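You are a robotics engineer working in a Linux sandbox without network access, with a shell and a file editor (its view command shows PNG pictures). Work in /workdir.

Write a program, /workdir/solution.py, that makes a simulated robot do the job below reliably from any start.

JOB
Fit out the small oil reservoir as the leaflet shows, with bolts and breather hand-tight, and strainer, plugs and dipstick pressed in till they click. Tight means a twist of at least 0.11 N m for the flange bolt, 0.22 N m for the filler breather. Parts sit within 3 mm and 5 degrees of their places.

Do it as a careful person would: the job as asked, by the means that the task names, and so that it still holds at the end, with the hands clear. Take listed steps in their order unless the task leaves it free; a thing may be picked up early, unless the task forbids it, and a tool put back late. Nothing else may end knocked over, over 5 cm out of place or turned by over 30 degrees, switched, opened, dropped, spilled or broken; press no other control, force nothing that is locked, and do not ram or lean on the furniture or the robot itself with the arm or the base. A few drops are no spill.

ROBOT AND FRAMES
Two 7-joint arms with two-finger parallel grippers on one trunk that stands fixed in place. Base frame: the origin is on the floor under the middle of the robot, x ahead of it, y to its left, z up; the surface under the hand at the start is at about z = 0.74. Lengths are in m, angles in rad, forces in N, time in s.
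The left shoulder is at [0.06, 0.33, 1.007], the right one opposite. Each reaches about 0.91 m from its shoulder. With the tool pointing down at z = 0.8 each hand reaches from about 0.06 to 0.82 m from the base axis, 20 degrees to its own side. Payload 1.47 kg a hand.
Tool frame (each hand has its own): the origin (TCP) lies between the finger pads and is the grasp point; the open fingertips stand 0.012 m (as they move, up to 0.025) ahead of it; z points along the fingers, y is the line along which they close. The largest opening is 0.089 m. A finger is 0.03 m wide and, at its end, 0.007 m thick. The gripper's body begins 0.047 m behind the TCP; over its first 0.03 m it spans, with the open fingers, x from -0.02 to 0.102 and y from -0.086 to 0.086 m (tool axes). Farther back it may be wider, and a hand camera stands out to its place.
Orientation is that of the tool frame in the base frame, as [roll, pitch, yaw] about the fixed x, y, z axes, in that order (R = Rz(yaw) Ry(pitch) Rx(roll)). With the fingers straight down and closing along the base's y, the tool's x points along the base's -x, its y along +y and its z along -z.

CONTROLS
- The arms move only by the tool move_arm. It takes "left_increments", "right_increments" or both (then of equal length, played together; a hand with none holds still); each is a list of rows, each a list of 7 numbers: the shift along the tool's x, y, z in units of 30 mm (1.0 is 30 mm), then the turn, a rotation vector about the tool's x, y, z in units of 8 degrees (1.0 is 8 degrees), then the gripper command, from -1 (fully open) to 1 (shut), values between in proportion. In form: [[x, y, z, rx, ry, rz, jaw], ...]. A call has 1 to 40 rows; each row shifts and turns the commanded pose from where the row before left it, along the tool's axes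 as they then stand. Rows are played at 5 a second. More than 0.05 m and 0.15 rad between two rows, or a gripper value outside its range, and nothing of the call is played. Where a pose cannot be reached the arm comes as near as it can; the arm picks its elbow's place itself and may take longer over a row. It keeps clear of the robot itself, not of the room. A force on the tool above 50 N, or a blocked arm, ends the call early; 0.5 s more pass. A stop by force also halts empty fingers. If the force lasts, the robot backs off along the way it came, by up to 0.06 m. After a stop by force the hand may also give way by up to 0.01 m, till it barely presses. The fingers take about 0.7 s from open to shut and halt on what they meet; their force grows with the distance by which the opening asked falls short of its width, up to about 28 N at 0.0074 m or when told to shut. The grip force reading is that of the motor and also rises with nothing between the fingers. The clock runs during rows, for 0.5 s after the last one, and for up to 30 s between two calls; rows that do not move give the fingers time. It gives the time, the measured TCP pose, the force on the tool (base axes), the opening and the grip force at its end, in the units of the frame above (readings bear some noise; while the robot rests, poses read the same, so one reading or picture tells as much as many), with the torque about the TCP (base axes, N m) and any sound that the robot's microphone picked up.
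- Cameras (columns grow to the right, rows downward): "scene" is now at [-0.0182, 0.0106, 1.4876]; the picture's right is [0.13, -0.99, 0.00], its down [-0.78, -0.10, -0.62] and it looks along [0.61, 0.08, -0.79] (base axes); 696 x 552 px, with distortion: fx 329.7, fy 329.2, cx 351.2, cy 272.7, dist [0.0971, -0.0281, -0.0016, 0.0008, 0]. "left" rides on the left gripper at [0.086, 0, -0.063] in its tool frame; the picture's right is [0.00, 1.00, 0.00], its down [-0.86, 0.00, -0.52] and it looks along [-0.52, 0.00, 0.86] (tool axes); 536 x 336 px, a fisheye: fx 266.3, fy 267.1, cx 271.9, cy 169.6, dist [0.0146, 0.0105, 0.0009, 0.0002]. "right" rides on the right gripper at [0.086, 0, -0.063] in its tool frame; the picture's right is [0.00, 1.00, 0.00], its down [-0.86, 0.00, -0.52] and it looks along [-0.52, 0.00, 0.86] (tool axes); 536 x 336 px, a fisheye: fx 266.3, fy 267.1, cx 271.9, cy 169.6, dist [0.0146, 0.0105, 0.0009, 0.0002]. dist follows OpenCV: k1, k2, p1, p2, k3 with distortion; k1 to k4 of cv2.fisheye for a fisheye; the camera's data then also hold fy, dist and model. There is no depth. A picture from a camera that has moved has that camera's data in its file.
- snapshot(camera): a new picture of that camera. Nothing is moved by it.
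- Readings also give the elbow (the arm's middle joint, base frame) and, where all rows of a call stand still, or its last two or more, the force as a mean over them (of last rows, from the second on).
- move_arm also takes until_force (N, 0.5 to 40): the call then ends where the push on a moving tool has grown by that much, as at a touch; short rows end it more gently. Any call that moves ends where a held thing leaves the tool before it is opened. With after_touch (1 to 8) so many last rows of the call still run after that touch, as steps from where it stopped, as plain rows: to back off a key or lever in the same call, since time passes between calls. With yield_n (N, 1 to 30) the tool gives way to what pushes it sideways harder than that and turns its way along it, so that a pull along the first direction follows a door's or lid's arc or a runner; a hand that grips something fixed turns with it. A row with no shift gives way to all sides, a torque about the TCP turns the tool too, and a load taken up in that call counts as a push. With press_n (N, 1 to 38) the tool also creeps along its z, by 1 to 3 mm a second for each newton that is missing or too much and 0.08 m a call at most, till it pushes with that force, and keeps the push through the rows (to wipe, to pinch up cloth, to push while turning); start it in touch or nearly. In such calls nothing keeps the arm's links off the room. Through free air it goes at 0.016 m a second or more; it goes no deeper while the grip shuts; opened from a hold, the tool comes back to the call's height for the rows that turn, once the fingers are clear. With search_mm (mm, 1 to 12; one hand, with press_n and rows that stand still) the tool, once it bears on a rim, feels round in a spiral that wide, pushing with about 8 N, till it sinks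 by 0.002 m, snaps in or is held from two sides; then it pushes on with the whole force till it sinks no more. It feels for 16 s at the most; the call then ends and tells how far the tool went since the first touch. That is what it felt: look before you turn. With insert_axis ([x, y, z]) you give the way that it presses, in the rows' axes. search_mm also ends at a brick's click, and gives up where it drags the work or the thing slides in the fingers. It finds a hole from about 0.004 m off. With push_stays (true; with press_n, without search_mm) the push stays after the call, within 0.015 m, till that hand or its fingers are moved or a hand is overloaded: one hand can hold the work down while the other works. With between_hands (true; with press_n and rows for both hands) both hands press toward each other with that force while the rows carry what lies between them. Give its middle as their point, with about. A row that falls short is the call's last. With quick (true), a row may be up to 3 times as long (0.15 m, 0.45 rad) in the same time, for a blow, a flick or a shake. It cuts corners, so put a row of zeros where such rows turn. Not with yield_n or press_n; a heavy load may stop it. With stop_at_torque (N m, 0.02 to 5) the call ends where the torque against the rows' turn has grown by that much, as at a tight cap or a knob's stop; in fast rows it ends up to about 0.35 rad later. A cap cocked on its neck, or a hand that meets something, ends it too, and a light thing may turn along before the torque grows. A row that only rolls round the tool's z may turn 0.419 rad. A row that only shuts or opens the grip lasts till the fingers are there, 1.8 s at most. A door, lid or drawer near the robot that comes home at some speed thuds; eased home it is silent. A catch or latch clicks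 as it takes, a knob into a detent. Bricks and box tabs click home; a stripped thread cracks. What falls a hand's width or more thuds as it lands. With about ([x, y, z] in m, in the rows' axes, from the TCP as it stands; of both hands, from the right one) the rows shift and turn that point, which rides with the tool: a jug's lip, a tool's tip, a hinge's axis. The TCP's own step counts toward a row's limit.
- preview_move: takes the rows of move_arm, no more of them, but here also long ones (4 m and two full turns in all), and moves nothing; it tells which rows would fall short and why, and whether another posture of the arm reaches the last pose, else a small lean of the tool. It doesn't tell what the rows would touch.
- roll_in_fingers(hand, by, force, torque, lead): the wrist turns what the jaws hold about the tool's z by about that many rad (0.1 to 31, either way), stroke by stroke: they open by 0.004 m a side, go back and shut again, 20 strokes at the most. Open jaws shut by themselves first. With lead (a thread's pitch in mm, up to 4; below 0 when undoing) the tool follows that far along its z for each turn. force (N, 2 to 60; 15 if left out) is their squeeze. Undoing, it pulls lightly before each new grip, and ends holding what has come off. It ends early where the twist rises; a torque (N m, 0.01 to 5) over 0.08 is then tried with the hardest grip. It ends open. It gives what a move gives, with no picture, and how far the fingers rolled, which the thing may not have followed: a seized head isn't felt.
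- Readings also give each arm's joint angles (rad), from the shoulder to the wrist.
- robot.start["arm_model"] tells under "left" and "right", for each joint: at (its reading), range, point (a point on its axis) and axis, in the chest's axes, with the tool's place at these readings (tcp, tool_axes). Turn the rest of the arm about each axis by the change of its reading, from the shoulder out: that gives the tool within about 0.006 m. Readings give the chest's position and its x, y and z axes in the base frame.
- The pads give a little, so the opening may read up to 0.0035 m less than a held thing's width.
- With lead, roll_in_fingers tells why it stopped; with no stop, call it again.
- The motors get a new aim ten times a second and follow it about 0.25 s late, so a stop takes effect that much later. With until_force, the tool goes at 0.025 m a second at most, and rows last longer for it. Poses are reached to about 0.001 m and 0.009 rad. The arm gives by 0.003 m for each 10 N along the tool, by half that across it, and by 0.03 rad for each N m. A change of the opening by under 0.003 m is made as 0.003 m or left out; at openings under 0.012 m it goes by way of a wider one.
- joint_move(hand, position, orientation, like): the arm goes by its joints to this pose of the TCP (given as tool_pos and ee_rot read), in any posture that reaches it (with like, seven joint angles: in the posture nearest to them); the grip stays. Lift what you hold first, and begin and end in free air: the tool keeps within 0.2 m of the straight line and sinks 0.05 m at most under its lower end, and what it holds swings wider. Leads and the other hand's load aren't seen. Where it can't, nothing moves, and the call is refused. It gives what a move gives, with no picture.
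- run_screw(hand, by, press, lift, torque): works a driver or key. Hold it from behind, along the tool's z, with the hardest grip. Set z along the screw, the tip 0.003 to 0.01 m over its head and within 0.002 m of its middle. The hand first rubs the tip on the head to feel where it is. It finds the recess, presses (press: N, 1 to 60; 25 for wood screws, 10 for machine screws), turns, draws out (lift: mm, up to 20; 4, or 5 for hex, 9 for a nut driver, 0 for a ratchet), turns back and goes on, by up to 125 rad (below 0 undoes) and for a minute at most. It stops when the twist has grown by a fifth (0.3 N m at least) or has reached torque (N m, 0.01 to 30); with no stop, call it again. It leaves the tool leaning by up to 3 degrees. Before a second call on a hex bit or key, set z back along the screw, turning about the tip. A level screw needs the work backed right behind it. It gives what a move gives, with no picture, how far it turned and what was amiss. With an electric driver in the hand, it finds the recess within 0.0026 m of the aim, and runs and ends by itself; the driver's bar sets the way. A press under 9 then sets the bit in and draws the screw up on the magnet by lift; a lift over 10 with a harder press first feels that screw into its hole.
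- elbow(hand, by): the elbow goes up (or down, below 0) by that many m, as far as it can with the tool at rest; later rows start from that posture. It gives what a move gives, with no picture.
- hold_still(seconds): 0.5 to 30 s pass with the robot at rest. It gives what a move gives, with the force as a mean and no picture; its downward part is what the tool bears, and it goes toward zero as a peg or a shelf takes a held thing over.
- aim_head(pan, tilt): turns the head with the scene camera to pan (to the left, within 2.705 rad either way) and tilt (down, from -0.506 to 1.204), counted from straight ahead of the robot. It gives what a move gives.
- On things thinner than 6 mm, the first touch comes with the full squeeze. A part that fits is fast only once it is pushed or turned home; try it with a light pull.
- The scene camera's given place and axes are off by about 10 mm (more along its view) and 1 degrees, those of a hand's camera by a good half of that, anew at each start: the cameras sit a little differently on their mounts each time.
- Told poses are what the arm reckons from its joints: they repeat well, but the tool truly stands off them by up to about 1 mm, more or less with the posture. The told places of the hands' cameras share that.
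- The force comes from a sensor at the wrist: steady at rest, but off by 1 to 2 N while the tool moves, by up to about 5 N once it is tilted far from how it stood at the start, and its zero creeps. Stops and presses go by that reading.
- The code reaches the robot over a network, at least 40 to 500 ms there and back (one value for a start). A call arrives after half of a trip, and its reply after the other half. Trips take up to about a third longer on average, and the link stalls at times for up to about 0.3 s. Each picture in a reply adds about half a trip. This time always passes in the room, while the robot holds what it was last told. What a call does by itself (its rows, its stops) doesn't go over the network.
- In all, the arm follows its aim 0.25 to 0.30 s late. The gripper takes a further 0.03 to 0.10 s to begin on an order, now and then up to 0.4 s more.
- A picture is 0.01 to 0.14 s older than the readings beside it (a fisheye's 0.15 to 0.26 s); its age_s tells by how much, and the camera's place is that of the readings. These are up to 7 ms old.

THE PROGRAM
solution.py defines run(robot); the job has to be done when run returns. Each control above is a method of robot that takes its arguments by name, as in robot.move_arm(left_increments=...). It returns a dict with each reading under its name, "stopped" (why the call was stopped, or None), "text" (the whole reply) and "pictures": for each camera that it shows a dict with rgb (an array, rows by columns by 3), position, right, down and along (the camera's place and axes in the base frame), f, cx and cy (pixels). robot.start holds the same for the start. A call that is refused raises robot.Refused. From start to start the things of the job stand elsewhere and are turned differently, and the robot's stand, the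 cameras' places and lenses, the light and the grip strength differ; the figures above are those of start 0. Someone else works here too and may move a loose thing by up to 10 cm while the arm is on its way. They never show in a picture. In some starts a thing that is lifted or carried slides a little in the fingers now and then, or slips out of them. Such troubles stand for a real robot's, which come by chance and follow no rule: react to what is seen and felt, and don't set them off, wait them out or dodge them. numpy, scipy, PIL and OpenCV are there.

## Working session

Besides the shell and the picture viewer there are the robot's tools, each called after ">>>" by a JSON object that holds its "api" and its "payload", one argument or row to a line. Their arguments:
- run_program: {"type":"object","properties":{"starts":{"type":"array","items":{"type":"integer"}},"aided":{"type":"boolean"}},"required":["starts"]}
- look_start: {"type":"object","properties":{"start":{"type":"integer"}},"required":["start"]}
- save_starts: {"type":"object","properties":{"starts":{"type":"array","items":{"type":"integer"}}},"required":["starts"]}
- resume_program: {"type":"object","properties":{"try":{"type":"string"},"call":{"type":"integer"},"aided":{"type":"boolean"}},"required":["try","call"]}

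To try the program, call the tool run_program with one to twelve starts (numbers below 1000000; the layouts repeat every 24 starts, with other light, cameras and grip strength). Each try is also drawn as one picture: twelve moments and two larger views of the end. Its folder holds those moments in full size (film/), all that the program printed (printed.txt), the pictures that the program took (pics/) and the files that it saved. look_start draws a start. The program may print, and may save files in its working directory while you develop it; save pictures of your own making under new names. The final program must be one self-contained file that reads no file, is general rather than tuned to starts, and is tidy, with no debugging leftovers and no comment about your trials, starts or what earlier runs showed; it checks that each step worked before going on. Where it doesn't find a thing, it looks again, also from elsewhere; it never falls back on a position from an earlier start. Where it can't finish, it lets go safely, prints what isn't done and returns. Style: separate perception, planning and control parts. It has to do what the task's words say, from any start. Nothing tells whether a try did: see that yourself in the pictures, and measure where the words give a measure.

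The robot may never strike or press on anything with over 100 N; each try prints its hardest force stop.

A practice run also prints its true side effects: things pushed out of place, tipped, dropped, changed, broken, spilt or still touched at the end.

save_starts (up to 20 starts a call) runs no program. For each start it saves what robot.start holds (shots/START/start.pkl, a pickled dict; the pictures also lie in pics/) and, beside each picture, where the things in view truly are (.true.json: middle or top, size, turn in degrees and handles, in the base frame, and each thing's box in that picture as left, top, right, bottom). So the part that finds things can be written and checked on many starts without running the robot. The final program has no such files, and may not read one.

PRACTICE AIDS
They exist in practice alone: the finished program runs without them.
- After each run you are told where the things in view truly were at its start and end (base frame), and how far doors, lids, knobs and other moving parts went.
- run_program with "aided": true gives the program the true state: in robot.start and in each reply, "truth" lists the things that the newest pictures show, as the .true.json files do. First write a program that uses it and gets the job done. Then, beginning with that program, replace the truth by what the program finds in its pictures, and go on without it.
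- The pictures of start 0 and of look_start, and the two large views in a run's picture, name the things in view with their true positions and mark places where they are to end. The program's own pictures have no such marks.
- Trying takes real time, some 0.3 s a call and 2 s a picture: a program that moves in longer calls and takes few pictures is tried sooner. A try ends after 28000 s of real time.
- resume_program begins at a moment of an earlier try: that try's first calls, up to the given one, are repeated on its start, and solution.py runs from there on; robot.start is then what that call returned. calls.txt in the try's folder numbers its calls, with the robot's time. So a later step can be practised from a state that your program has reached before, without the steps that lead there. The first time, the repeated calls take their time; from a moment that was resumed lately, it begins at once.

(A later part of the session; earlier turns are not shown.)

```bash
cd /workdir; cat dev/lib.py dev/t18.py dev/t20.py dev/t22.py; cat dev/lint.py; cat dev/t28.py; ls runs | tail -40; du -sh runs; df -h /workdir | tail -1
```

```text
import sys,glob,pickle,time,json
sys.path.insert(0,'/workdir/dev')
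from mont import mont
for _f in sorted(glob.glob('/workdir/src/*.py')): exec(compile(open(_f).read(),_f,'exec'))
np.set_printoptions(precision=4,suppress=True,linewidth=200)
def mkview(d,mount=np.zeros(6)):
    h=d['cam']
    if d['pic']['rgb'].ndim<3: d['pic']['rgb']=cv2.imdecode(d['pic']['rgb'],1)
    if h=='scene': return View(d['pic'])
    st=d['state']; v=View(d['pic'],Frame(np.array(st[h+'_tool_pos']),Rotation.from_euler('xyz',st[h+'_ee_rot']).as_matrix()),st[h+'_finger_gap'],mount); v.d=d; return v
def draw(v,items,scale=3,box=None,centre=None):
    im=cv2.resize(v.rgb,None,fx=scale,fy=scale,interpolation=cv2.INTER_CUBIC); allp=[]
    for shape,frame in items:
        for u in trace(v,shape,frame).pixels: cv2.circle(im,tuple(np.round(((u+.5)*scale-.5)*16).astype(int)),12,(0,255,0),-1,cv2.LINE_AA,4)
    if box is not None:
        c=v.project(items[0][1].at if centre is None else centre)*scale; im=cv2.getRectSubPix(im,(int(box*scale),int(box*scale)),tuple(map(float,c)))
    return im
NAMES={'suction strainer':'strainer','cork gasket':'gasket','cover plate':'cover','flange bolt':'bolt','filler screen':'screen','filler breather':'breather','blue port plug':'blue plug','red port plug':'red plug','dipstick':'dipstick','dipstick stand':'stand','bolt holder':'holder','gasket rest':'rest','leaflet':'leaflet'}
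def true_frame(t):
    n=NAMES[t['name']]; R=about_z((t['yaw']+(90 if n in('gasket','cover') else 0))*DEG)
    if t.get('tilt'): R=R@turn([0,t['tilt']*DEG,0])
    return Frame(np.array(t['centre'],float),R)
def load(run):
    L=pickle.load(open(run+'/log.pkl','rb'))
    V=[]
    for d in L:
        v=mkview(d,L[0][d['cam']][0] if d['cam']!='scene' else np.zeros(6)); v.d=d; v.tag=d['tag']; v.cam=d['cam']; V.append(v)
    tanks={h:Frame(L[0][h][1],about_z(L[0][h][2])) for h in('left','right')}
    for h in tanks:
        bt=bench_tint([v for v in V if v.cam==h and v.tag=='tank'],tanks[h])
        for v in V:
            if v.cam==h: v.bench_tint=bt
    return V,tanks
def closes(run):
    V,tanks=load(run); G={}
    for v in V:
        if v.tag.startswith('close'): G.setdefault(v.tag,[]).append(v)
    for tag,vs in G.items():
        w=tag.split(); n=' '.join(w[1:-2]); c=np.array(list(map(float,w[-2:])))
        T=[t for t in vs[-1].d['truth'] if NAMES.get(t['name'])==n]
        if not T: continue
        t=min(T,key=lambda t:np.linalg.norm(t['centre'][:2]-c))
        if np.linalg.norm(t['centre'][:2]-c)<.01: yield n,t,vs,tanks[vs[0].cam]
RUNS=sorted(glob.glob('/workdir/runs/016_*'))
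KINDS={'strainer':STRAINER,'gasket':GASKET,'cover':COVER,'bolt':BOLT,'screen':SCREEN,'breather':BREATHER,'blue plug':BLUE_PLUG,'red plug':RED_PLUG,'dipstick':DIPSTICK,'stand':STAND,'holder':HOLDER,'rest':REST,'leaflet':LEAFLET}
SHAPES={k:v.shape for k,v in KINDS.items()}
def layout(s):
    """a Scene filled from the truth of a saved start"""
    st=pickle.load(open(f'/workdir/shots/{s}/start.pkl','rb')); T={}
    for f in glob.glob(f'/workdir/shots/{s}/pics/*.true.json'):
        for t in json.load(open(f))['things']: T[t['name'],tuple(t['centre'])]=t
    for r in RUNS:
        if int(r.split('start')[1])%24==s:
            L=pickle.load(open(r+'/log.pkl','rb')); T={}
            for d in L[:14]:
                for t in d['truth']: T[t['name'],tuple(np.round(t['centre'],2)) if 'bolt' in t['name'] else 0]=t
    T=list(T.values()); rough=find_tank(View(st['pictures']['scene']),.74)[0].at
    h=[np.array(t['centre'])+[.12,.295,.125] for t in T if t['name']=='bolt holder'][0]
    at=h if np.linalg.norm(h-rough)<.03 else np.r_[np.round((rough[0]-.02)/.05)*.05+.02,np.round((rough[1]+.01)/.05)*.05-.01,.876]
    sc=Scene(Frame(at))
    for t in T:
        k=KINDS[NAMES[t['name']]]; free=[x for x in sc.all(k) if not x.known]
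        if free: sc.record(free[0],true_frame(t))
    return st,sc
def load2(run):
    L=pickle.load(open(run+'/log.pkl','rb')); V=[]
    for i,d in enumerate(L):
        v=mkview(d,d.get('mount',np.zeros(6))); v.d=d; v.tag=d['tag']; v.cam=d['cam']; v.bench_tint=d.get('bench_tint',(0,0)); v.i=i; V.append(v)
    return V
KN={**KINDS,'dipstick stand':STAND}
def scene_at(v):
    sc=Scene(Frame(v.d['tank'][0],about_z(v.d['tank'][1]))); used=[]
    seats=[s for st in LEAFLET_STEPS for s in st]
    for n,at,ax,known in v.d['things']:
        t=[x for x in sc.all(KN[n]) if x.frame is None][0]; t.frame=Frame(at,ax); t.known=known
        for s in seats:
            if known and s.kind is t.kind and np.linalg.norm(sc.tank.out(s.home)-at)<.006: t.seat=s; t.done=True
    if 'rest' in v.d and v.d['rest']: sc.rest=[(REST.shape,Frame(*v.d['rest']))]
    return sc
def truth_near(v,name,at):
    T=[t for t in v.d['truth'] if NAMES.get(t['name'])==name]
    return min(T,key=lambda t:np.linalg.norm(t['centre']-at)) if T else None
exec(open('/workdir/dev/lib.py').read())
cv2.setNumThreads(1)
for s in eval(sys.argv[1]):
    st,sc=layout(s); arms=[Arm(n,st) for n in('left','right')]; out=[]; t0=time.time()
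    for step in LEAFLET_STEPS:
        for seat_ in step:
            loose=[t for t in sc.all(seat_.kind) if t.known and not t.seat]
            if not loose: out.append(seat_.kind.name[:4]+' unseen'); continue
            th=min(loose,key=lambda t:min(max(a.distance(t.frame.at),a.distance(sc.tank.out(seat_.home))) for a in arms)); o=seat_.kind.name[:4]
            for k in range(3):
                t1=time.time(); p=plan_trip(arms,sc,th,seat_)
                if p is None: o+=' NONE'; th.known=False; break
                o+=' %s%d(%.1f)%s>%s%s%d(%.1f)'%(p.pick.arm.name[0],round(p.pick.pose[4]/DEG),p.pick.cost,'H%.1f'%p.handover.cost if p.handover else '','' if p.seat is seat_ else 'spot ',p.put.arm.name[0] if p.handover else '',round(p.put.pose[4]/DEG),p.put.cost)
                if time.time()-t1>4: o+='[%ds]'%(time.time()-t1)
                f=tool_frame(p.put.pose)@p.put.grasp.held; th.frame=Frame(f.at,about_z(f.yaw))
                if p.seat is seat_: th.seat=seat_; break
            if seat_.tight:
                S=[x for x in (plan_strokes(a,terrain_of(sc,th),sc.tank,seat_) for a in arms) if x]
                if S: x=min(S,key=lambda x:x.cost); o+=' S%s%d/%d(%.1f)'%(x.arm.name[0],round(x.grasp.lean/DEG),round((x.highest-x.lowest)/DEG),x.cost)
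                else: o+=' NOSTROKE'
            out.append(o)
    print(s,np.round(sc.tank.at[:2],2),'%ds'%(time.time()-t0),'; '.join(out),flush=True)
exec(open('dev/lib.py').read())
st=pickle.load(open('/workdir/shots/0/start.pkl','rb'))
arms=[Arm(n,st) for n in('left','right')]
for s in (120,121,122,125,126,127):
    L=pickle.load(open(f'runs/021_start{s}/log.pkl','rb')); d=L[-1]; v=mkview(d,d['mount']); v.d=d
    sc=scene_at(v)
    print('==',s,'tank',sc.tank.at)
    for t in sc.things:
        if t.kind is BOLT or t.kind is HOLDER: print('  ',t.kind.name,t.frame.at,'tilt %.0f'%(t.frame.tilt/DEG),'azim %.0f'%(bearing(t.frame.axis)/DEG),t.known,bool(t.seat), truth_near(v,'bolt',t.frame.at) and {k:truth_near(v,'bolt',t.frame.at)[k] for k in('centre','tilt')} if t.kind is BOLT and not t.seat else '')
    seats=[x for x in LEAFLET_STEPS[3] if not any(t.seat is x for t in sc.things)]
    for thing,seat,arm in pairings(arms,sc,seats):
        ter=terrain_of(sc,thing)
        puts=[best_put(a,ter,sc.tank,seat) for a in arms]
        print('  pair',thing.frame.at,sc.tank.out(seat.home),arm.name,'puts',[p and round(p.cost,2) for p in puts])
        for a in arms:
            g=thing.kind.grips if thing.frame.tilt<6*DEG else thing.kind.low_grips
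            P=list(islice(picks(a,ter,thing,g),40))
            print('    picks',a.name,len(P),[(round(p.cost,2),round(p.pose[4]/DEG)) for p in P[:4]])
exec(open('dev/lib.py').read())
st=pickle.load(open('/workdir/shots/0/start.pkl','rb'))
arms=[Arm(n,st) for n in('left','right')]
for s,at in ((120,(.786,-.014)),(121,(.692,-.126)),(125,(.586,-.225))):
    L=pickle.load(open(f'runs/021_start{s}/log.pkl','rb')); d=L[-1]; v=mkview(d,d['mount']); v.d=d
    sc=scene_at(v)
    thing=min(sc.all(BOLT),key=lambda t:np.linalg.norm(t.frame.at[:2]-at))
    print(s,[(t.kind.name,t.frame.at) for t in sc.things if t.known and np.linalg.norm(t.frame.at-thing.frame.at)<.2 and not t.seat])
    ter=terrain_of(sc,thing)
    g=replace(BOLT.grips[0],spins=())
    for a in arms:
        P=list(picks(a,ter,thing,(g,)))
        H={}
        for p in P: H.setdefault(round(p.pose[3]/DEG),(round(p.cost,1),round(p.pose[4]/DEG)))
        print('  ',a.name,H)
import ast,builtins,sys,collections
src=open('/workdir/solution.py').read(); t=ast.parse(src)
defs=set(dir(builtins)); uses=collections.Counter()
for n in ast.walk(t):
    if isinstance(n,(ast.FunctionDef,ast.ClassDef)): defs.add(n.name)
    elif isinstance(n,ast.arg): defs.add(n.arg)
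    elif isinstance(n,ast.Name) and isinstance(n.ctx,ast.Store): defs.add(n.id)
    elif isinstance(n,ast.alias): defs.add((n.asname or n.name).split('.')[0])
    elif isinstance(n,ast.ExceptHandler) and n.name: defs.add(n.name)
    if isinstance(n,ast.Name) and isinstance(n.ctx,ast.Load): uses[n.id]+=1
    if isinstance(n,ast.Attribute) and isinstance(n.ctx,ast.Load): uses[n.attr]+=1
print('undefined',{n.id for n in ast.walk(t) if isinstance(n,ast.Name) and n.id not in defs})
print('unused',[n.name for n in ast.walk(t) if isinstance(n,(ast.FunctionDef,ast.ClassDef)) and not uses[n.name] and not n.name.startswith('__')],
      {n.id for n in ast.walk(t) if isinstance(n,ast.Name) and isinstance(n.ctx,ast.Store) and not uses[n.id]},[ (n.asname or n.name) for n in ast.walk(t) if isinstance(n,ast.alias) and not uses[n.asname or n.name]])
# survey test, with optional overexposure
__name__='x'; exec(open('dev/t24.py').read())
def expose(V,lvl):
    for h in('left','right'):
        W=[v for v in V if v.d['cam']==h]
        if not W: continue
        tank=Frame(W[-1].d['tank'][0],about_z(W[-1].d['tank'][1]))
        if lvl:
            pts=tank.out(grid(span(-0.22,0.22,0.01),span(-0.45,0.45,0.01),[-BENCH_BELOW_FLANGE])); C=[]
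            for v in W[-4:]:
                px,sh=v.shows(pts,[(TANK,tank)]); C.append(v.sample(v.rgb,px[None])[0,sh])
            g=lvl/np.median(np.vstack(C)[:,0])
            for v in W:
                v.d['pic']['rgb']=np.uint8((v.rgb*g).clip(0,255)); d=v.d; v.__init__(d['pic'],v.tool,d['state'][h+'_finger_gap'],W[-1].d['mount']); v.d=d
        else:
            for v in W: v.mount(W[-1].d['mount'])
        bt=bench_tint(W[:4],tank)
        for v in W: v.bench_tint=bt; v.__dict__.pop('tints',None)
def score(sc,T):
    out=[]
    for t in sc.things:
        n=t.kind.name.replace('dipstick stand','stand')
        if not t.known: out.append('no '+n); continue
        c=[x for (m,_),x in T.items() if m==n]
        x=min(c,key=lambda x:np.linalg.norm(x['centre']-t.frame.at)); e=(t.frame.at-x['centre'])*1e3
        if np.linalg.norm(e)>6: out.append('%s %s'%(n,np.round(e).astype(int).tolist()))
    return out
if sys.argv[0].endswith('t28.py'):
  lvl=int(sys.argv[1])
  for run in sys.argv[2:]:
    t0=time.time(); V,tank,T,A=survey(run); V=A[9:17]; expose(A[1:17],lvl); sc=Scene(tank); sc.find(V,sc.things)
    print(run[-3:],'%.0fs'%(time.time()-t0),score(sc,T),flush=True)
009_start2
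010_start2
011_start2
012_start2
012_start26
012_start50
012_start74
013_start2
014_start0
014_start1
015_start2
016_start100
016_start101
016_start102
016_start103
016_start104
016_start105
016_start107
016_start111
016_start113
016_start117
016_start119
016_start99
017_start21
018_start2
019_start2
020_start2
021_start120
021_start121
021_start122
021_start123
021_start124
021_start125
021_start126
021_start127
021_start128
021_start129
021_start130
021_start131
024_start2
1.3G	runs
/dev/vda        252G  3.0G   79G   4% /
```

```bash
cd /workdir; for s in 120 121 122 123 124 125 126 127 128 129 130 131; do echo "== $s"; grep -v "^cpu" runs/021_start$s/printed.txt | cut -c1-130 | head -12; done
```

```text
== 120
[302] Trying again: no way to take the bolt was found.
[313] Trying again: no way to take the bolt was found.
[325] Trying again: no way to take the bolt was found.
[337] Trying again: no way to take the bolt was found.
[349] Trying again: no way to take the bolt was found.
[361] Trying again: no way to take the bolt was found.
[372] Trying again: no way to take the bolt was found.
[384] Trying again: no way to take the bolt was found.
[396] Trying again: no way to take the bolt was found.
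[407] Trying again: no way to take the bolt was found.
[419] Trying again: no way to take the bolt was found.
[430] Trying again: no way to take the bolt was found.
== 121
[182] Trying again: no way to take the bolt was found.
[334] Trying again: no way to take the bolt was found.
[345] Trying again: no way to take the bolt was found.
[357] Trying again: no way to take the bolt was found.
[368] Trying again: no way to take the bolt was found.
[380] Trying again: no way to take the bolt was found.
[391] Trying again: no way to take the bolt was found.
[403] Trying again: no way to take the bolt was found.
[414] Trying again: no way to take the bolt was found.
[426] Trying again: no way to take the bolt was found.
[437] Trying again: no way to take the bolt was found.
[449] Trying again: no way to take the bolt was found.
== 122
[178] Trying again: the fingers did not shut on the bolt as they should.
[399] Trying again: no way to take the bolt was found.
[410] Trying again: no way to take the bolt was found.
[421] Trying again: no way to take the bolt was found.
[432] Trying again: no way to take the bolt was found.
[443] Trying again: no way to take the bolt was found.
[454] Trying again: no way to take the bolt was found.
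[465] Trying again: no way to take the bolt was found.
[476] Trying again: no way to take the bolt was found.
[487] Trying again: no way to take the bolt was found.
[498] Trying again: no way to take the bolt was found.
[509] Trying again: no way to take the bolt was found.
== 123
[606] All parts are fitted.
[606] cpu 128 pictures 88
== 124
[620] All parts are fitted.
[620] cpu 115 pictures 84
== 125
[177] Trying again: no way to take the bolt was found.
[196] Trying again: something has moved round the bolt.
[333] Trying again: no way to take the bolt was found.
[345] Trying again: the bolt is not where it was.
[364] Trying again: no way to take the bolt was found.
[376] Trying again: no way to take the bolt was found.
[387] Trying again: no way to take the bolt was found.
[399] Trying again: no way to take the bolt was found.
[410] Trying again: no way to take the bolt was found.
[422] Trying again: no way to take the bolt was found.
[433] Trying again: no way to take the bolt was found.
[445] Trying again: no way to take the bolt was found.
== 126
[379] Trying again: the bolt has slipped out of the fingers.
[398] Trying again: no way to take the bolt was found.
[409] Trying again: no way to take the bolt was found.
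[420] Trying again: no way to take the bolt was found.
[431] Trying again: no way to take the bolt was found.
[442] Trying again: no way to take the bolt was found.
[453] Trying again: no way to take the bolt was found.
[464] Trying again: no way to take the bolt was found.
[475] Trying again: no way to take the bolt was found.
[486] Trying again: no way to take the bolt was found.
[497] Trying again: no way to take the bolt was found.
[508] Trying again: no way to take the bolt was found.
== 127
[175] Trying again: something has moved round the bolt.
[387] Trying again: no way to take the bolt was found.
[399] Trying again: no way to take the bolt was found.
[411] Trying again: no way to take the bolt was found.
[423] Trying again: no way to take the bolt was found.
[435] Trying again: no way to take the bolt was found.
[447] Trying again: no way to take the bolt was found.
[458] Trying again: no way to take the bolt was found.
[470] Trying again: no way to take the bolt was found.
[481] Trying again: no way to take the bolt was found.
[493] Trying again: no way to take the bolt was found.
[505] Trying again: no way to take the bolt was found.
== 128
[140] Trying again: the strainer is not where it was.
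[252] Trying again: no strainer is in sight.
[363] Trying again: no strainer is in sight.
[474] Trying again: no strainer is in sight.
[585] Trying again: no strainer is in sight.
[693] Trying again: no strainer is in sight.
[805] Trying again: no strainer is in sight.
[890] CUT OFF
[890] cpu 370 pictures 217
== 129
[172] Trying again: the left arm did not get there: it fell short.
[282] Trying again: no cover is in sight.
[389] Trying again: no cover is in sight.
[496] Trying again: no cover is in sight.
[603] Trying again: no cover is in sight.
[707] Trying again: no cover is in sight.
[811] Trying again: no cover is in sight.
[919] Trying again: no cover is in sight.
[969] CUT OFF
[969] cpu 154 pictures 234
== 130
[374] Trying again: the bolt has slipped out of the fingers.
[425] Trying again: the bolt is not where it was.
[477] Trying again: the bolt is not where it was.
[528] Trying again: the bolt is not where it was.
[579] Trying again: the bolt is not where it was.
[632] Trying again: the bolt is not where it was.
[683] Trying again: the bolt is not where it was.
[734] Trying again: the bolt is not where it was.
[819] Trying again: the bolt is not where it was.
[870] Trying again: the bolt is not where it was.
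[922] Trying again: the bolt is not where it was.
[973] Trying again: the bolt is not where it was.
== 131
[710] All parts are fitted.
[710] cpu 147 pictures 90
```

```bash
cd /workdir; grep -nE "^(3[4-7][0-9]|## 3[4-7][0-9]) " runs/021_start130/trace.txt | cut -c1-260 | sed -n 8,48p; echo; grep -E "^(3[6-8][0-9]|## 3[6-9][0-9]) " runs/021_start126/trace.txt | cut -c1-260 | sed -n 10,26p
```

```text
409:346 759.7 move_ r 2  [0.5693, 0.0873, 0.9133] [-3.138, 0.002, 2.775] F [-0.6, -0.1, -0.4] T [0.01, -0.08, -0.02] g 0.0281 q [0.2, 0.9, 0.8, 1.1, -0.6, 1.4, -1.8]  PART bolt [0.569, 0.087, 0.883] [0.2, -0.3, 30.3] tilt 0
410:347 760.7 move_ r 1  [0.5691, 0.087, 0.9135] [-3.138, 0.002, 2.775] F [-1.4, -1.4, -0.1] T [-0.04, -0.06, -0.01] g 0.0169 q [0.2, 0.9, 0.8, 1.1, -0.6, 1.4, -1.8]  PART bolt [0.569, 0.087, 0.883] [0.2, 0.1, 30.5] tilt 0
411:348 769.3 move_ r 40 {'stop_at_torque': 0.11} [0.5688, 0.0868, 0.9129] [-3.138, 0.002, -0.018] F [-0.7, -0.1, 0.0] T [0.07, -0.1, -0.04] g 0.0169 q [0.4, 0.8, 0.4, 1.2, -0.3, 1.3, 0.8]  PART bolt [0.569, 0.087, 0.882] [0.3, -0.1, 30.9] tilt 0
412:349 771.0 move_ r 21 {'stop_at_torque': 0.11} [0.5688, 0.0869, 0.9128] [-3.138, 0.002, -0.341] F [-1.0, -0.5, -0.6] T [0.04, -0.23, -0.05] g 0.0169 q [0.5, 0.7, 0.3, 1.2, -0.2, 1.3, 1.1] {'stopped': 'stopped in row 6 (right hand): the torque grew by the am
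413:## 349 771.0 #51 stroke 18.934 [0.0] 16.9 [-1.0, -0.5, -0.6]
414:350 772.0 move_ r 2  [0.5688, 0.0869, 0.9128] [-3.138, 0.002, -0.354] F [-0.6, -0.5, -0.6] T [0.02, -0.14, 0.16] g 0.0169 q [0.5, 0.7, 0.3, 1.2, -0.2, 1.3, 1.2]  PART bolt [0.569, 0.087, 0.882] [0.2, -0.1, 30.8] tilt 0
415:## 350 772.0 #51 stroke 18.947 [0.18] 16.9 [-0.6, -0.5, -0.6]
416:351 773.0 move_ r 1  [0.5688, 0.0869, 0.9129] [-3.138, 0.002, -0.363] F [-1.1, -0.2, -0.5] T [0.03, -0.15, -0.02] g 0.0281 q [0.5, 0.7, 0.3, 1.2, -0.2, 1.3, 1.2]  PART bolt [0.569, 0.087, 0.882] [0.2, -0.1, 30.9] tilt 0
417:352 775.0 move_ r 7  [0.5691, 0.0866, 0.9625] [-3.138, 0.002, -0.363] F [-0.5, -0.1, -0.6] T [0.01, -0.07, -0.02] g 0.0281 q [0.5, 0.7, 0.3, 1.0, -0.2, 1.4, 1.2]  PART bolt [0.569, 0.087, 0.882] [-0.1, -0.0, 80.5] tilt 0
418:353 776.2 move_ r 1  [0.5691, 0.0866, 0.9624] [-3.138, 0.002, -0.363] F [-0.5, 0.0, -0.6] T [0.0, -0.06, -0.02] g 0.0884 q [0.5, 0.7, 0.3, 1.0, -0.2, 1.4, 1.2]  
419:354 779.9 move_ r 15  [0.5812, -0.372, 0.8357] [-3.14, 0.0, -1.127] F [-1.0, 0.0, -0.8] T [0.0, -0.13, -0.02] g 0.0889 q [-0.1, 0.3, 0.0, 2.0, -0.0, 0.8, 1.1]  
420:355 780.8 move_ r 2  [0.5809, -0.3718, 0.8306] [3.136, -0.002, -1.133] F [-1.1, -0.1, 0.1] T [0.02, -0.15, -0.02] g 0.0884 q [-0.1, 0.4, 0.0, 2.0, -0.0, 0.8, 1.1]  
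421:356 snapshot right #52 
422:357 784.8 move_ r 16  [0.5784, -0.3761, 0.8307] [3.14, -0.002, 0.611] F [-0.8, 0.1, -0.2] T [-0.02, -0.12, -0.01] g 0.0889 q [-0.4, 0.4, 0.3, 2.0, -0.2, 0.8, -0.6]  
423:358 snapshot right #53 
424:## 358 784.8 #53 plan bolt right 5.0 0.755 False True 0.388 err [-0.5, 0.9, 0.5] tilt 0/0
425:359 788.0 move_ r 1  [0.5784, -0.376, 0.8307] [3.14, -0.002, 0.611] F [-0.8, 0.0, -0.3] T [0.01, -0.12, -0.01] g 0.0889 q [-0.4, 0.4, 0.3, 2.0, -0.2, 0.8, -0.6]  
426:360 790.4 move_ r 9  [0.5795, -0.3746, 0.833] [3.14, -0.086, -0.039] F [-0.9, 0.0, -0.4] T [-0.01, -0.13, -0.01] g 0.0884 q [-0.3, 0.3, 0.2, 2.1, -0.1, 0.7, 0.0]  
427:361 snapshot right #54 
428:362 791.8 move_ r 1  [0.5795, -0.3745, 0.8331] [3.14, -0.086, -0.037] F [-0.8, 0.0, -0.5] T [-0.01, -0.13, -0.01] g 0.0372 q [-0.3, 0.3, 0.2, 2.1, -0.1, 0.7, 0.0]  PART bolt [0.582, -0.375, 0.752] [-4.5, 0.3, 81.0] tilt 0
429:363 796.6 move_ r 21 {'until_force': 4} [0.58, -0.3743, 0.7836] [3.14, -0.086, -0.037] F [-0.5, 0.1, -0.4] T [-0.02, -0.07, -0.01] g 0.0372 q [-0.3, 0.4, 0.2, 2.1, -0.1, 0.5, 0.0]  PART bolt [0.582, -0.375, 0.752] [-0.7, 0.6, 31.7] tilt 0
430:364 797.6 move_ r 1  [0.58, -0.3744, 0.7838] [-3.135, -0.084, -0.038] F [-0.7, 0.1, 0.2] T [-0.01, -0.1, -0.01] g 0.0172 q [-0.3, 0.4, 0.2, 2.1, -0.1, 0.5, 0.0]  PART bolt [0.581, -0.374, 0.752] [-1.7, -0.2, 31.8] tilt 0
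431:365 snapshot right #55 gripped
432:## 365 797.6 #55 gripped [-1.1, -0.0, 30.7] 5.0
433:366 799.7 move_ r 7  [0.5796, -0.3737, 0.8231] [3.14, -0.086, -0.037] F [-0.6, 0.0, -0.7] T [0.0, -0.09, -0.01] g 0.0172 q [-0.3, 0.3, 0.2, 2.1, -0.1, 0.6, 0.0]  PART bolt [0.581, -0.374, 0.791] [-1.4, 0.2, 32.1] tilt 1
434:367 800.7 move_ r 2  [0.5798, -0.3737, 0.8269] [3.14, -0.086, -0.037] F [-0.7, 0.3, -1.1] T [-0.05, -0.12, -0.02] g 0.0172 q [-0.3, 0.3, 0.2, 2.1, -0.1, 0.6, 0.0]  PART bolt [0.581, -0.374, 0.795] [-1.5, 0.2, 31.9] tilt 1
435:368 804.7 move_ r 17  [0.6702, -0.0085, 0.9432] [3.135, -0.089, 0.524] F [-1.0, 0.2, -0.6] T [-0.03, -0.16, -0.02] g 0.0172 q [0.3, 0.8, 0.4, 1.0, -0.3, 1.3, 0.1]  PART bolt [0.672, -0.008, 0.909] [-1.2, 0.2, 34.2] tilt 1
436:369 805.7 move_ r 2  [0.6688, -0.0065, 0.9364] [-3.136, -0.085, 0.522] F [-0.9, -0.2, -0.6] T [0.03, -0.13, -0.01] g 0.0172 q [0.3, 0.8, 0.4, 1.0, -0.3, 1.3, 0.1]  PART bolt [0.67, -0.006, 0.903] [-1.6, 0.4, 33.4] tilt 0
437:370 snapshot right #56 
438:## 370 805.7 #56 in hand bolt [3.3, -0.3, 0.0] [-0.2, 0.8, 2.6] 0.924 0.446 err [2.7, 2.3, 2.9] tilt 1/0
439:## 370 805.7 #56 seat [-0.42, 0.82, 0.0] -0.002 -0.002
440:371 806.9 move_ r 2  [0.6666, -0.0093, 0.9284] [-3.14, -0.075, 0.524] F [-0.2, 0.5, 0.5] T [-0.02, -0.03, -0.02] g 0.0172 q [0.3, 0.8, 0.4, 1.1, -0.3, 1.3, 0.1]  PART bolt [0.668, -0.009, 0.895] [-1.1, 0.5, 33.4] tilt 0
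441:372 807.9 move_ r 2  [0.6665, -0.0086, 0.9284] [-3.141, -0.073, 0.522] F [-0.4, -0.7, 2.1] T [-0.06, -0.07, -0.02] g 0.0172 q [0.3, 0.8, 0.4, 1.1, -0.3, 1.3, 0.1]  PART bolt [0.668, -0.008, 0.895] [-0.8, 0.2, 33.4] tilt 0
442:373 809.2 move_ r 9 {'until_force': 3} [0.6668, -0.008, 0.9279] [-3.14, -0.075, 0.524] F [-0.1, 0.5, -0.2] T [0.01, -0.22, -0.02] g 0.0172 q [0.3, 0.8, 0.4, 1.1, -0.3, 1.3, 0.1] {'stopped': 'stopped in row 4 (right hand): the force on the tool changed by a
443:## 373 809.2 #56 touch [0.1, 0.4, 15.7]
444:374 826.4 move_ r 3 {'press_n': 8, 'search_mm': 4} [0.6761, -0.0169, 0.9236] [-3.14, -0.063, 0.494] F [-1.3, -0.1, -0.4] T [0.04, -0.2, -0.02] g 0.0 q [0.3, 0.8, 0.3, 1.0, -0.3, 1.3, 0.1] {'stopped': 'stopped in row 3 (right hand): the held thing left the 
445:## 374 826.4 #56 Trying again: the bolt has slipped out of the fingers.
446:375 827.4 move_ r 1  [0.6765, -0.0174, 0.925] [-3.14, -0.063, 0.496] F [-0.4, 0.2, -0.3] T [-0.02, -0.06, -0.02] g 0.0109 q [0.3, 0.8, 0.3, 1.0, -0.3, 1.3, 0.1]  PART bolt [0.671, -0.007, 0.887] [-2.3, -11.7, 38.0] tilt 0
447:376 829.4 move_ r 7  [0.6763, -0.017, 0.9745] [3.136, -0.061, 0.496] F [-0.9, -0.1, -0.7] T [0.01, -0.15, -0.02] g 0.0109 q [0.3, 0.9, 0.3, 0.8, -0.3, 1.4, 0.1]  PART bolt [0.671, -0.007, 0.887] [-5.2, -11.8, 87.3] tilt 0
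448:377 830.4 move_ r 2  [0.676, -0.017, 0.9765] [-3.14, -0.066, 0.496] F [-0.8, 0.2, -0.5] T [-0.03, -0.12, -0.02] g 0.0109 q [0.3, 0.9, 0.3, 0.8, -0.3, 1.4, 0.1]  PART bolt [0.671, -0.007, 0.887] [-5.5, -11.0, 89.3] tilt 0
449:378 835.0 move_ r 20  [0.2594, -0.5496, 1.1023] [3.14, 0.007, -0.84] F [-0.7, 0.0, -0.4] T [-0.01, -0.1, -0.02] g 0.0109 q [-0.6, -0.6, -0.2, 2.2, -0.1, 1.6, 0.1]  PART bolt [0.569, -0.007, 0.882] [-195.8, -593.1, 220.7] tilt 0

369 snapshot right #53 
## 369 907.5 #53 plan bolt right 0.0 0.462 False True 0.3 err [-0.2, -0.1, -0.4] tilt 0/0
370 910.4 move_ r 1  [0.5115, -0.2978, 0.8306] [3.141, 0.003, -1.681] F [0.3, -0.1, 0.3] T [0.0, 0.06, 0.0] g 0.0888 q [-0.2, 0.2, 0.2, 2.3, -0.0, 0.7, 1.8]  
371 914.9 move_ r 18  [0.5117, -0.3018, 0.8311] [3.14, 0.002, 0.335] F [0.4, 0.3, 0.3] T [-0.06, 0.08, 0.01] g 0.0888 q [-0.4, 0.2, 0.5, 2.3, -0.1, 0.7, -0.2]  
372 snapshot right #54 
373 917.0 move_ r 1  [0.5117, -0.3018, 0.8312] [3.14, 0.002, 0.335] F [0.3, 0.3, 0.1] T [-0.04, 0.06, 0.01] g 0.0373 q [-0.4, 0.2, 0.5, 2.3, -0.1, 0.7, -0.2]  PART bolt [0.512, -0.301, 0.752] [0.7, -0.8, 79.2] tilt 0
374 922.0 move_ r 21 {'until_force': 4} [0.5122, -0.3009, 0.7794] [3.139, 0.002, 0.326] F [0.2, -0.1, 0.2] T [-0.01, 0.06, 0.02] g 0.037 q [-0.4, 0.3, 0.4, 2.3, -0.2, 0.6, -0.1]  PART bolt [0.512, -0.301, 0.752] [-0.2, -0.0, 27.4] tilt 0
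375 923.3 move_ r 2  [0.5111, -0.3018, 0.7807] [-3.137, -0.002, 0.335] F [0.5, 0.3, 0.1] T [-0.06, 0.11, 0.01] g 0.037 q [-0.4, 0.3, 0.4, 2.3, -0.2, 0.6, -0.1]  PART bolt [0.512, -0.301, 0.752] [1.1, -0.3, 28.7] tilt 0
376 924.6 move_ r 2  [0.5123, -0.301, 0.7806] [3.14, 0.002, 0.326] F [0.6, 0.0, 0.1] T [-0.02, 0.11, 0.01] g 0.037 q [-0.4, 0.3, 0.4, 2.3, -0.2, 0.6, -0.1]  PART bolt [0.512, -0.301, 0.752] [-0.2, -0.1, 28.6] tilt 0
377 926.1 move_ r 1  [0.5122, -0.3008, 0.7806] [3.14, 0.002, 0.326] F [0.5, -0.1, 0.1] T [0.01, 0.11, 0.02] g 0.0168 q [-0.4, 0.3, 0.4, 2.3, -0.2, 0.6, -0.1]  PART bolt [0.512, -0.301, 0.752] [-0.2, 0.1, 28.6] tilt 0
378 snapshot right #55 gripped
## 378 926.1 #55 gripped [-0.5, -0.0, 28.9] 0.0
379 928.3 move_ r 7  [0.5117, -0.3014, 0.8172] [3.14, 0.002, 0.326] F [0.4, -0.1, 0.0] T [0.0, 0.1, 0.0] g 0.0 q [-0.4, 0.2, 0.4, 2.3, -0.1, 0.7, -0.2] {'stopped': 'stopped in row 6 (right hand): the held thing left the tool; the comma'} PART bolt [0.496, -0.3
## 379 928.3 #55 Trying again: the bolt has slipped out of the fingers.
380 929.6 move_ r 1  [0.5119, -0.3014, 0.8175] [3.14, 0.0, 0.326] F [0.6, -0.1, -0.1] T [-0.01, 0.11, 0.0] g 0.0109 q [-0.4, 0.2, 0.4, 2.3, -0.1, 0.7, -0.2]  PART bolt [0.491, -0.299, 0.751] [-19.0, -9.1, 66.5] tilt 102
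381 931.8 move_ r 7  [0.5112, -0.3011, 0.8672] [3.138, 0.0, 0.326] F [0.5, 0.2, 0.0] T [-0.05, 0.1, 0.01] g 0.0109 q [-0.4, 0.1, 0.5, 2.3, -0.1, 0.8, -0.2]  PART bolt [0.491, -0.299, 0.751] [-18.5, -8.9, 116.2] tilt 102
382 933.5 move_ r 3  [0.5117, -0.3013, 0.9167] [-3.135, 0.002, 0.326] F [0.2, 0.1, -0.1] T [-0.03, 0.06, 0.0] g 0.0109 q [-0.4, 0.0, 0.5, 2.2, 0.0, 1.0, -0.3]  PART bolt [0.491, -0.299, 0.751] [-18.5, -7.7, 165.8] tilt 102
```

```bash
cd /workdir; grep -E "^(1[4-8][0-9]|## 1[4-8][0-9]) " runs/021_start129/trace.txt | cut -c1-250 | sed -n 8,52p
```

```text
145 364.2 move_ l 7  [0.5733, 0.1397, 0.9504] [3.138, -0.019, -1.579] F [0.2, -0.3, -0.8] T [0.04, 0.02, -0.01] g 0.0372 q [-0.1, 0.3, 0.5, 1.7, -0.2, 1.1, -1.1]  PART gasket [0.521, 0.14, 0.877] [-1.3, 52.0, 73.6] tilt 0
146 365.7 move_ l 1  [0.5733, 0.1397, 0.9501] [3.138, -0.019, -1.579] F [0.0, -0.5, -0.8] T [0.07, 0.0, -0.01] g 0.0887 q [-0.1, 0.3, 0.5, 1.7, -0.2, 1.1, -1.1]  
147 368.8 move_ l 11  [0.3891, 0.344, 0.8523] [3.142, -0.002, -0.962] F [0.2, -0.5, -0.8] T [0.07, 0.03, 0.0] g 0.0887 q [-0.4, -0.3, 0.3, 2.7, 0.1, 0.7, -1.1]  
148 370.1 move_ l 2  [0.3892, 0.3438, 0.8494] [3.141, -0.002, -0.953] F [-0.1, -0.4, -0.6] T [0.06, -0.02, 0.0] g 0.0887 q [-0.4, -0.3, 0.3, 2.7, 0.1, 0.7, -1.1]  
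149 snapshot left #29 
150 374.8 move_ l 16  [0.3909, 0.3709, 0.8549] [-3.14, -0.002, 0.782] F [0.4, -0.5, -0.7] T [0.08, 0.05, -0.01] g 0.0887 q [-0.7, -0.3, 0.6, 2.7, 0.2, 0.8, 0.5]  
151 376.1 move_ l 2  [0.3902, 0.371, 0.8487] [-3.14, -0.002, 0.791] F [0.3, -0.5, -1.0] T [0.07, 0.04, 0.0] g 0.0887 q [-0.7, -0.3, 0.6, 2.7, 0.2, 0.7, 0.5]  
152 snapshot left #30 
## 152 376.1 #30 plan cover left -5.0 0.153 False True 0.098 err [0.2, 0.2, 0.4] tilt 0/0
153 382.8 move_ l 1  [0.3903, 0.3711, 0.8489] [-3.14, -0.002, 0.791] F [0.2, -0.7, -0.4] T [0.09, 0.03, 0.0] g 0.0887 q [-0.7, -0.3, 0.6, 2.7, 0.2, 0.7, 0.5]  
154 384.1 move_ l 2  [0.3912, 0.3713, 0.8546] [-3.141, -0.002, 0.791] F [0.0, -0.5, -0.4] T [0.07, 0.0, -0.01] g 0.0887 q [-0.7, -0.3, 0.6, 2.7, 0.2, 0.8, 0.5]  
155 387.0 move_ l 10  [0.3791, 0.3575, 0.8246] [3.14, 0.085, 0.002] F [0.1, -0.2, -0.5] T [0.02, 0.03, -0.01] g 0.0887 q [-0.6, -0.2, 0.5, 2.7, 0.1, 0.7, -0.2]  
156 388.3 move_ l 2  [0.3793, 0.3587, 0.8202] [3.14, 0.085, -0.007] F [0.2, -0.1, -0.4] T [0.0, 0.02, 0.0] g 0.0887 q [-0.6, -0.2, 0.5, 2.7, 0.1, 0.7, -0.2]  
157 snapshot left #31 
158 390.4 move_ l 1  [0.3793, 0.3587, 0.8203] [3.14, 0.085, -0.007] F [0.2, -0.2, -0.6] T [0.02, 0.03, -0.01] g 0.0527 q [-0.6, -0.2, 0.5, 2.7, 0.1, 0.7, -0.2]  PART cover [0.378, 0.358, 0.753] [4.4, 0.6, 67.2] tilt 0
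159 395.3 move_ l 20 {'until_force': 4} [0.3788, 0.3582, 0.7726] [-3.135, 0.087, 0.002] F [0.3, -0.8, -0.8] T [0.11, 0.05, -0.02] g 0.0527 q [-0.6, -0.0, 0.5, 2.7, -0.0, 0.5, -0.1]  PART cover [0.378, 0.358, 0.753] [0.9, 0.3, 19.6] tilt 0
160 396.6 move_ l 2  [0.3789, 0.3585, 0.7707] [3.14, 0.087, 0.001] F [-0.2, -0.4, -1.0] T [0.05, -0.02, -0.01] g 0.0527 q [-0.6, -0.0, 0.5, 2.7, -0.0, 0.5, -0.1]  PART cover [0.378, 0.358, 0.753] [0.6, 0.5, 17.7] tilt 0
161 398.1 move_ l 1  [0.379, 0.3585, 0.7706] [3.14, 0.094, 0.0] F [0.0, -0.2, -0.3] T [-0.17, 0.01, -0.06] g 0.032 q [-0.6, -0.0, 0.5, 2.7, -0.0, 0.5, -0.1]  PART cover [0.378, 0.358, 0.753] [0.7, 0.5, 17.6] tilt 0
162 snapshot left #32 gripped
## 162 398.1 #32 gripped [0.6, -0.0, 17.2] -5.0
163 400.9 move_ l 7  [0.3793, 0.3586, 0.811] [3.14, 0.094, 0.002] F [0.2, -0.3, -6.0] T [0.05, 0.02, -0.01] g 0.032 q [-0.6, -0.2, 0.5, 2.7, 0.1, 0.7, -0.2]  PART cover [0.378, 0.359, 0.794] [0.3, -0.4, 17.0] tilt 0
164 402.3 move_ l 2  [0.3789, 0.3587, 0.8156] [3.14, 0.094, 0.002] F [0.1, -0.7, -6.4] T [0.09, 0.02, -0.02] g 0.032 q [-0.6, -0.2, 0.5, 2.7, 0.1, 0.7, -0.2]  PART cover [0.378, 0.359, 0.798] [0.8, -0.3, 17.6] tilt 0
165 406.4 move_ l 16  [0.5211, 0.1389, 0.9393] [3.141, 0.089, -0.752] F [0.4, -0.2, -6.1] T [0.01, 0.05, 0.0] g 0.032 q [-0.3, 0.2, 0.7, 1.9, -0.2, 1.2, -0.2]  PART cover [0.52, 0.14, 0.922] [-0.0, -0.1, 17.4] tilt 0
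166 407.7 move_ l 2  [0.5206, 0.1395, 0.933] [-3.142, 0.089, -0.761] F [-0.1, -0.3, -6.2] T [0.03, -0.02, -0.01] g 0.0315 q [-0.3, 0.2, 0.7, 1.9, -0.2, 1.2, -0.2]  PART cover [0.52, 0.14, 0.909] [1.4, 0.0, 24.0] tilt 0
167 snapshot left #33 
## 167 407.7 #33 in hand cover [0.68, 0.44, -0.07] [-0.06, -0.54, -0.68] 0.797 0.257 err [0.2, -0.7, 6.8] tilt 1/0
## 167 407.7 #33 seat [-0.19, 0.25, 0.0] 0.005 0.004
168 409.6 move_ l 2  [0.5203, 0.1406, 0.9245] [-3.14, 0.075, -0.761] F [-0.2, -0.3, -6.1] T [0.04, -0.03, -0.01] g 0.0315 q [-0.3, 0.2, 0.7, 1.9, -0.2, 1.1, -0.2]  PART cover [0.52, 0.141, 0.9] [1.3, -0.0, 24.5] tilt 1
169 411.4 move_ l 10 {'until_force': 3} [0.5202, 0.1398, 0.9196] [-3.141, 0.072, -0.766] F [1.7, -2.7, -7.3] T [-0.08, 0.1, -0.15] g 0.032 q [-0.3, 0.2, 0.7, 1.9, -0.2, 1.1, -0.2] {'stopped': 'stopped in row 5 (left hand): the force on the tool chang
## 169 411.4 #33 touch [-0.0, -0.8, 10.3]
170 418.9 move_ l 3 {'press_n': 8, 'search_mm': 4} [0.5207, 0.1392, 0.9156] [3.14, 0.089, -0.766] F [0.9, -1.7, -4.8] T [-0.03, -0.01, -0.05] g 0.032 q [-0.2, 0.3, 0.7, 1.9, -0.2, 1.1, -0.2] {'stopped': 'stopped in row 3 (left hand): it sank and bear
171 421.6 move_ l 8 {'press_n': 2, 'yield_n': 1} [0.5206, 0.1392, 0.9156] [3.138, 0.089, -0.771] F [-0.1, -0.7, -3.6] T [0.22, -0.06, -0.05] g 0.032 q [-0.2, 0.3, 0.7, 1.9, -0.2, 1.1, -0.2]  PART cover [0.52, 0.14, 0.892] [1.1, -0.2, 23.6] tilt 0
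## 171 421.6 #33 felt [0.4, -1.4, 6.3]
172 423.7 move_ l 6  [0.519, 0.1412, 0.923] [3.131, 0.082, -0.771] F [4.2, -2.7, -19.9] T [-0.01, 0.0, -0.24] g 0.032 q [-0.3, 0.2, 0.7, 1.9, -0.2, 1.1, -0.2]  PART cover [0.52, 0.14, 0.892] [4.1, -0.2, 30.8] tilt 0
## 172 423.7 #33 Trying again: the left arm did not get there: it fell short.
173 425.2 move_ l 3  [0.5212, 0.1402, 0.9489] [-3.133, 0.075, -0.761] F [0.1, -0.5, -0.8] T [0.07, 0.02, -0.01] g 0.0 q [-0.3, 0.2, 0.7, 1.9, -0.2, 1.2, -0.2] {'stopped': 'stopped in row 3 (left hand): the held thing left the tool; the comman'} PART 
174 426.5 move_ l 1  [0.5212, 0.1401, 0.949] [-3.133, 0.077, -0.761] F [-0.1, -0.2, -0.7] T [0.02, 0.0, -0.01] g 0.0107 q [-0.3, 0.2, 0.7, 1.9, -0.2, 1.2, -0.2]  PART cover [0.52, 0.14, 0.892] [3.6, 1.4, 56.9] tilt 0
175 428.8 move_ l 7  [0.5204, 0.1406, 0.9993] [-3.14, 0.07, -0.762] F [0.1, -0.3, -0.9] T [0.03, 0.02, -0.01] g 0.0107 q [-0.3, 0.2, 0.7, 1.8, -0.1, 1.3, -0.3]  PART cover [0.52, 0.14, 0.892] [7.6, 0.9, 107.0] tilt 0
176 430.1 move_ l 2  [0.521, 0.1404, 1.0017] [3.138, 0.075, -0.763] F [0.1, -0.4, -0.7] T [0.05, 0.02, -0.01] g 0.0107 q [-0.3, 0.2, 0.7, 1.8, -0.1, 1.3, -0.3]  PART cover [0.52, 0.14, 0.892] [7.8, 0.6, 109.4] tilt 0
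177 434.4 move_ l 17  [0.2586, 0.5497, 1.1004] [3.14, -0.002, 0.838] F [-0.1, -0.4, -0.5] T [0.05, -0.02, -0.01] g 0.0107 q [-0.9, -0.6, 0.0, 2.2, 0.0, 1.5, -0.0]  PART cover [0.52, 0.14, 0.892] [-130.1, 468.0, 208.9] tilt 0
178 435.7 joint l 0  [0.2598, 0.5495, 1.1003] [3.14, 0.0, 0.838] F [0.2, -0.2, -0.5] T [0.02, 0.02, -0.01] g 0.0107 q [-0.8, -0.6, -0.0, 2.2, -0.0, 1.5, 0.0]  PART cover [0.52, 0.14, 0.892] [-130.3, 467.0, 209.0] tilt 0
179 437.6 move_ l 1  [0.2598, 0.5494, 1.1004] [3.14, 0.0, 0.838] F [0.3, -0.2, -0.6] T [0.01, 0.03, -0.01] g 0.0887 q [-0.8, -0.6, -0.0, 2.2, -0.0, 1.5, 0.0]  
180 441.7 move_ l 16  [0.5389, 0.1325, 0.9666] [-3.14, -0.26, -0.392] F [0.4, -0.2, -0.4] T [0.01, 0.04, 0.0] g 0.0887 q [-0.2, -0.0, 0.6, 2.1, 0.0, 0.8, -0.0]  
181 443.0 move_ l 2  [0.5398, 0.1332, 0.964] [-3.14, -0.26, -0.392] F [0.4, -0.2, -0.5] T [0.02, 0.03, 0.01] g 0.0887 q [-0.2, -0.0, 0.6, 2.1, 0.0, 0.7, -0.0]  
182 snapshot left #34 
```

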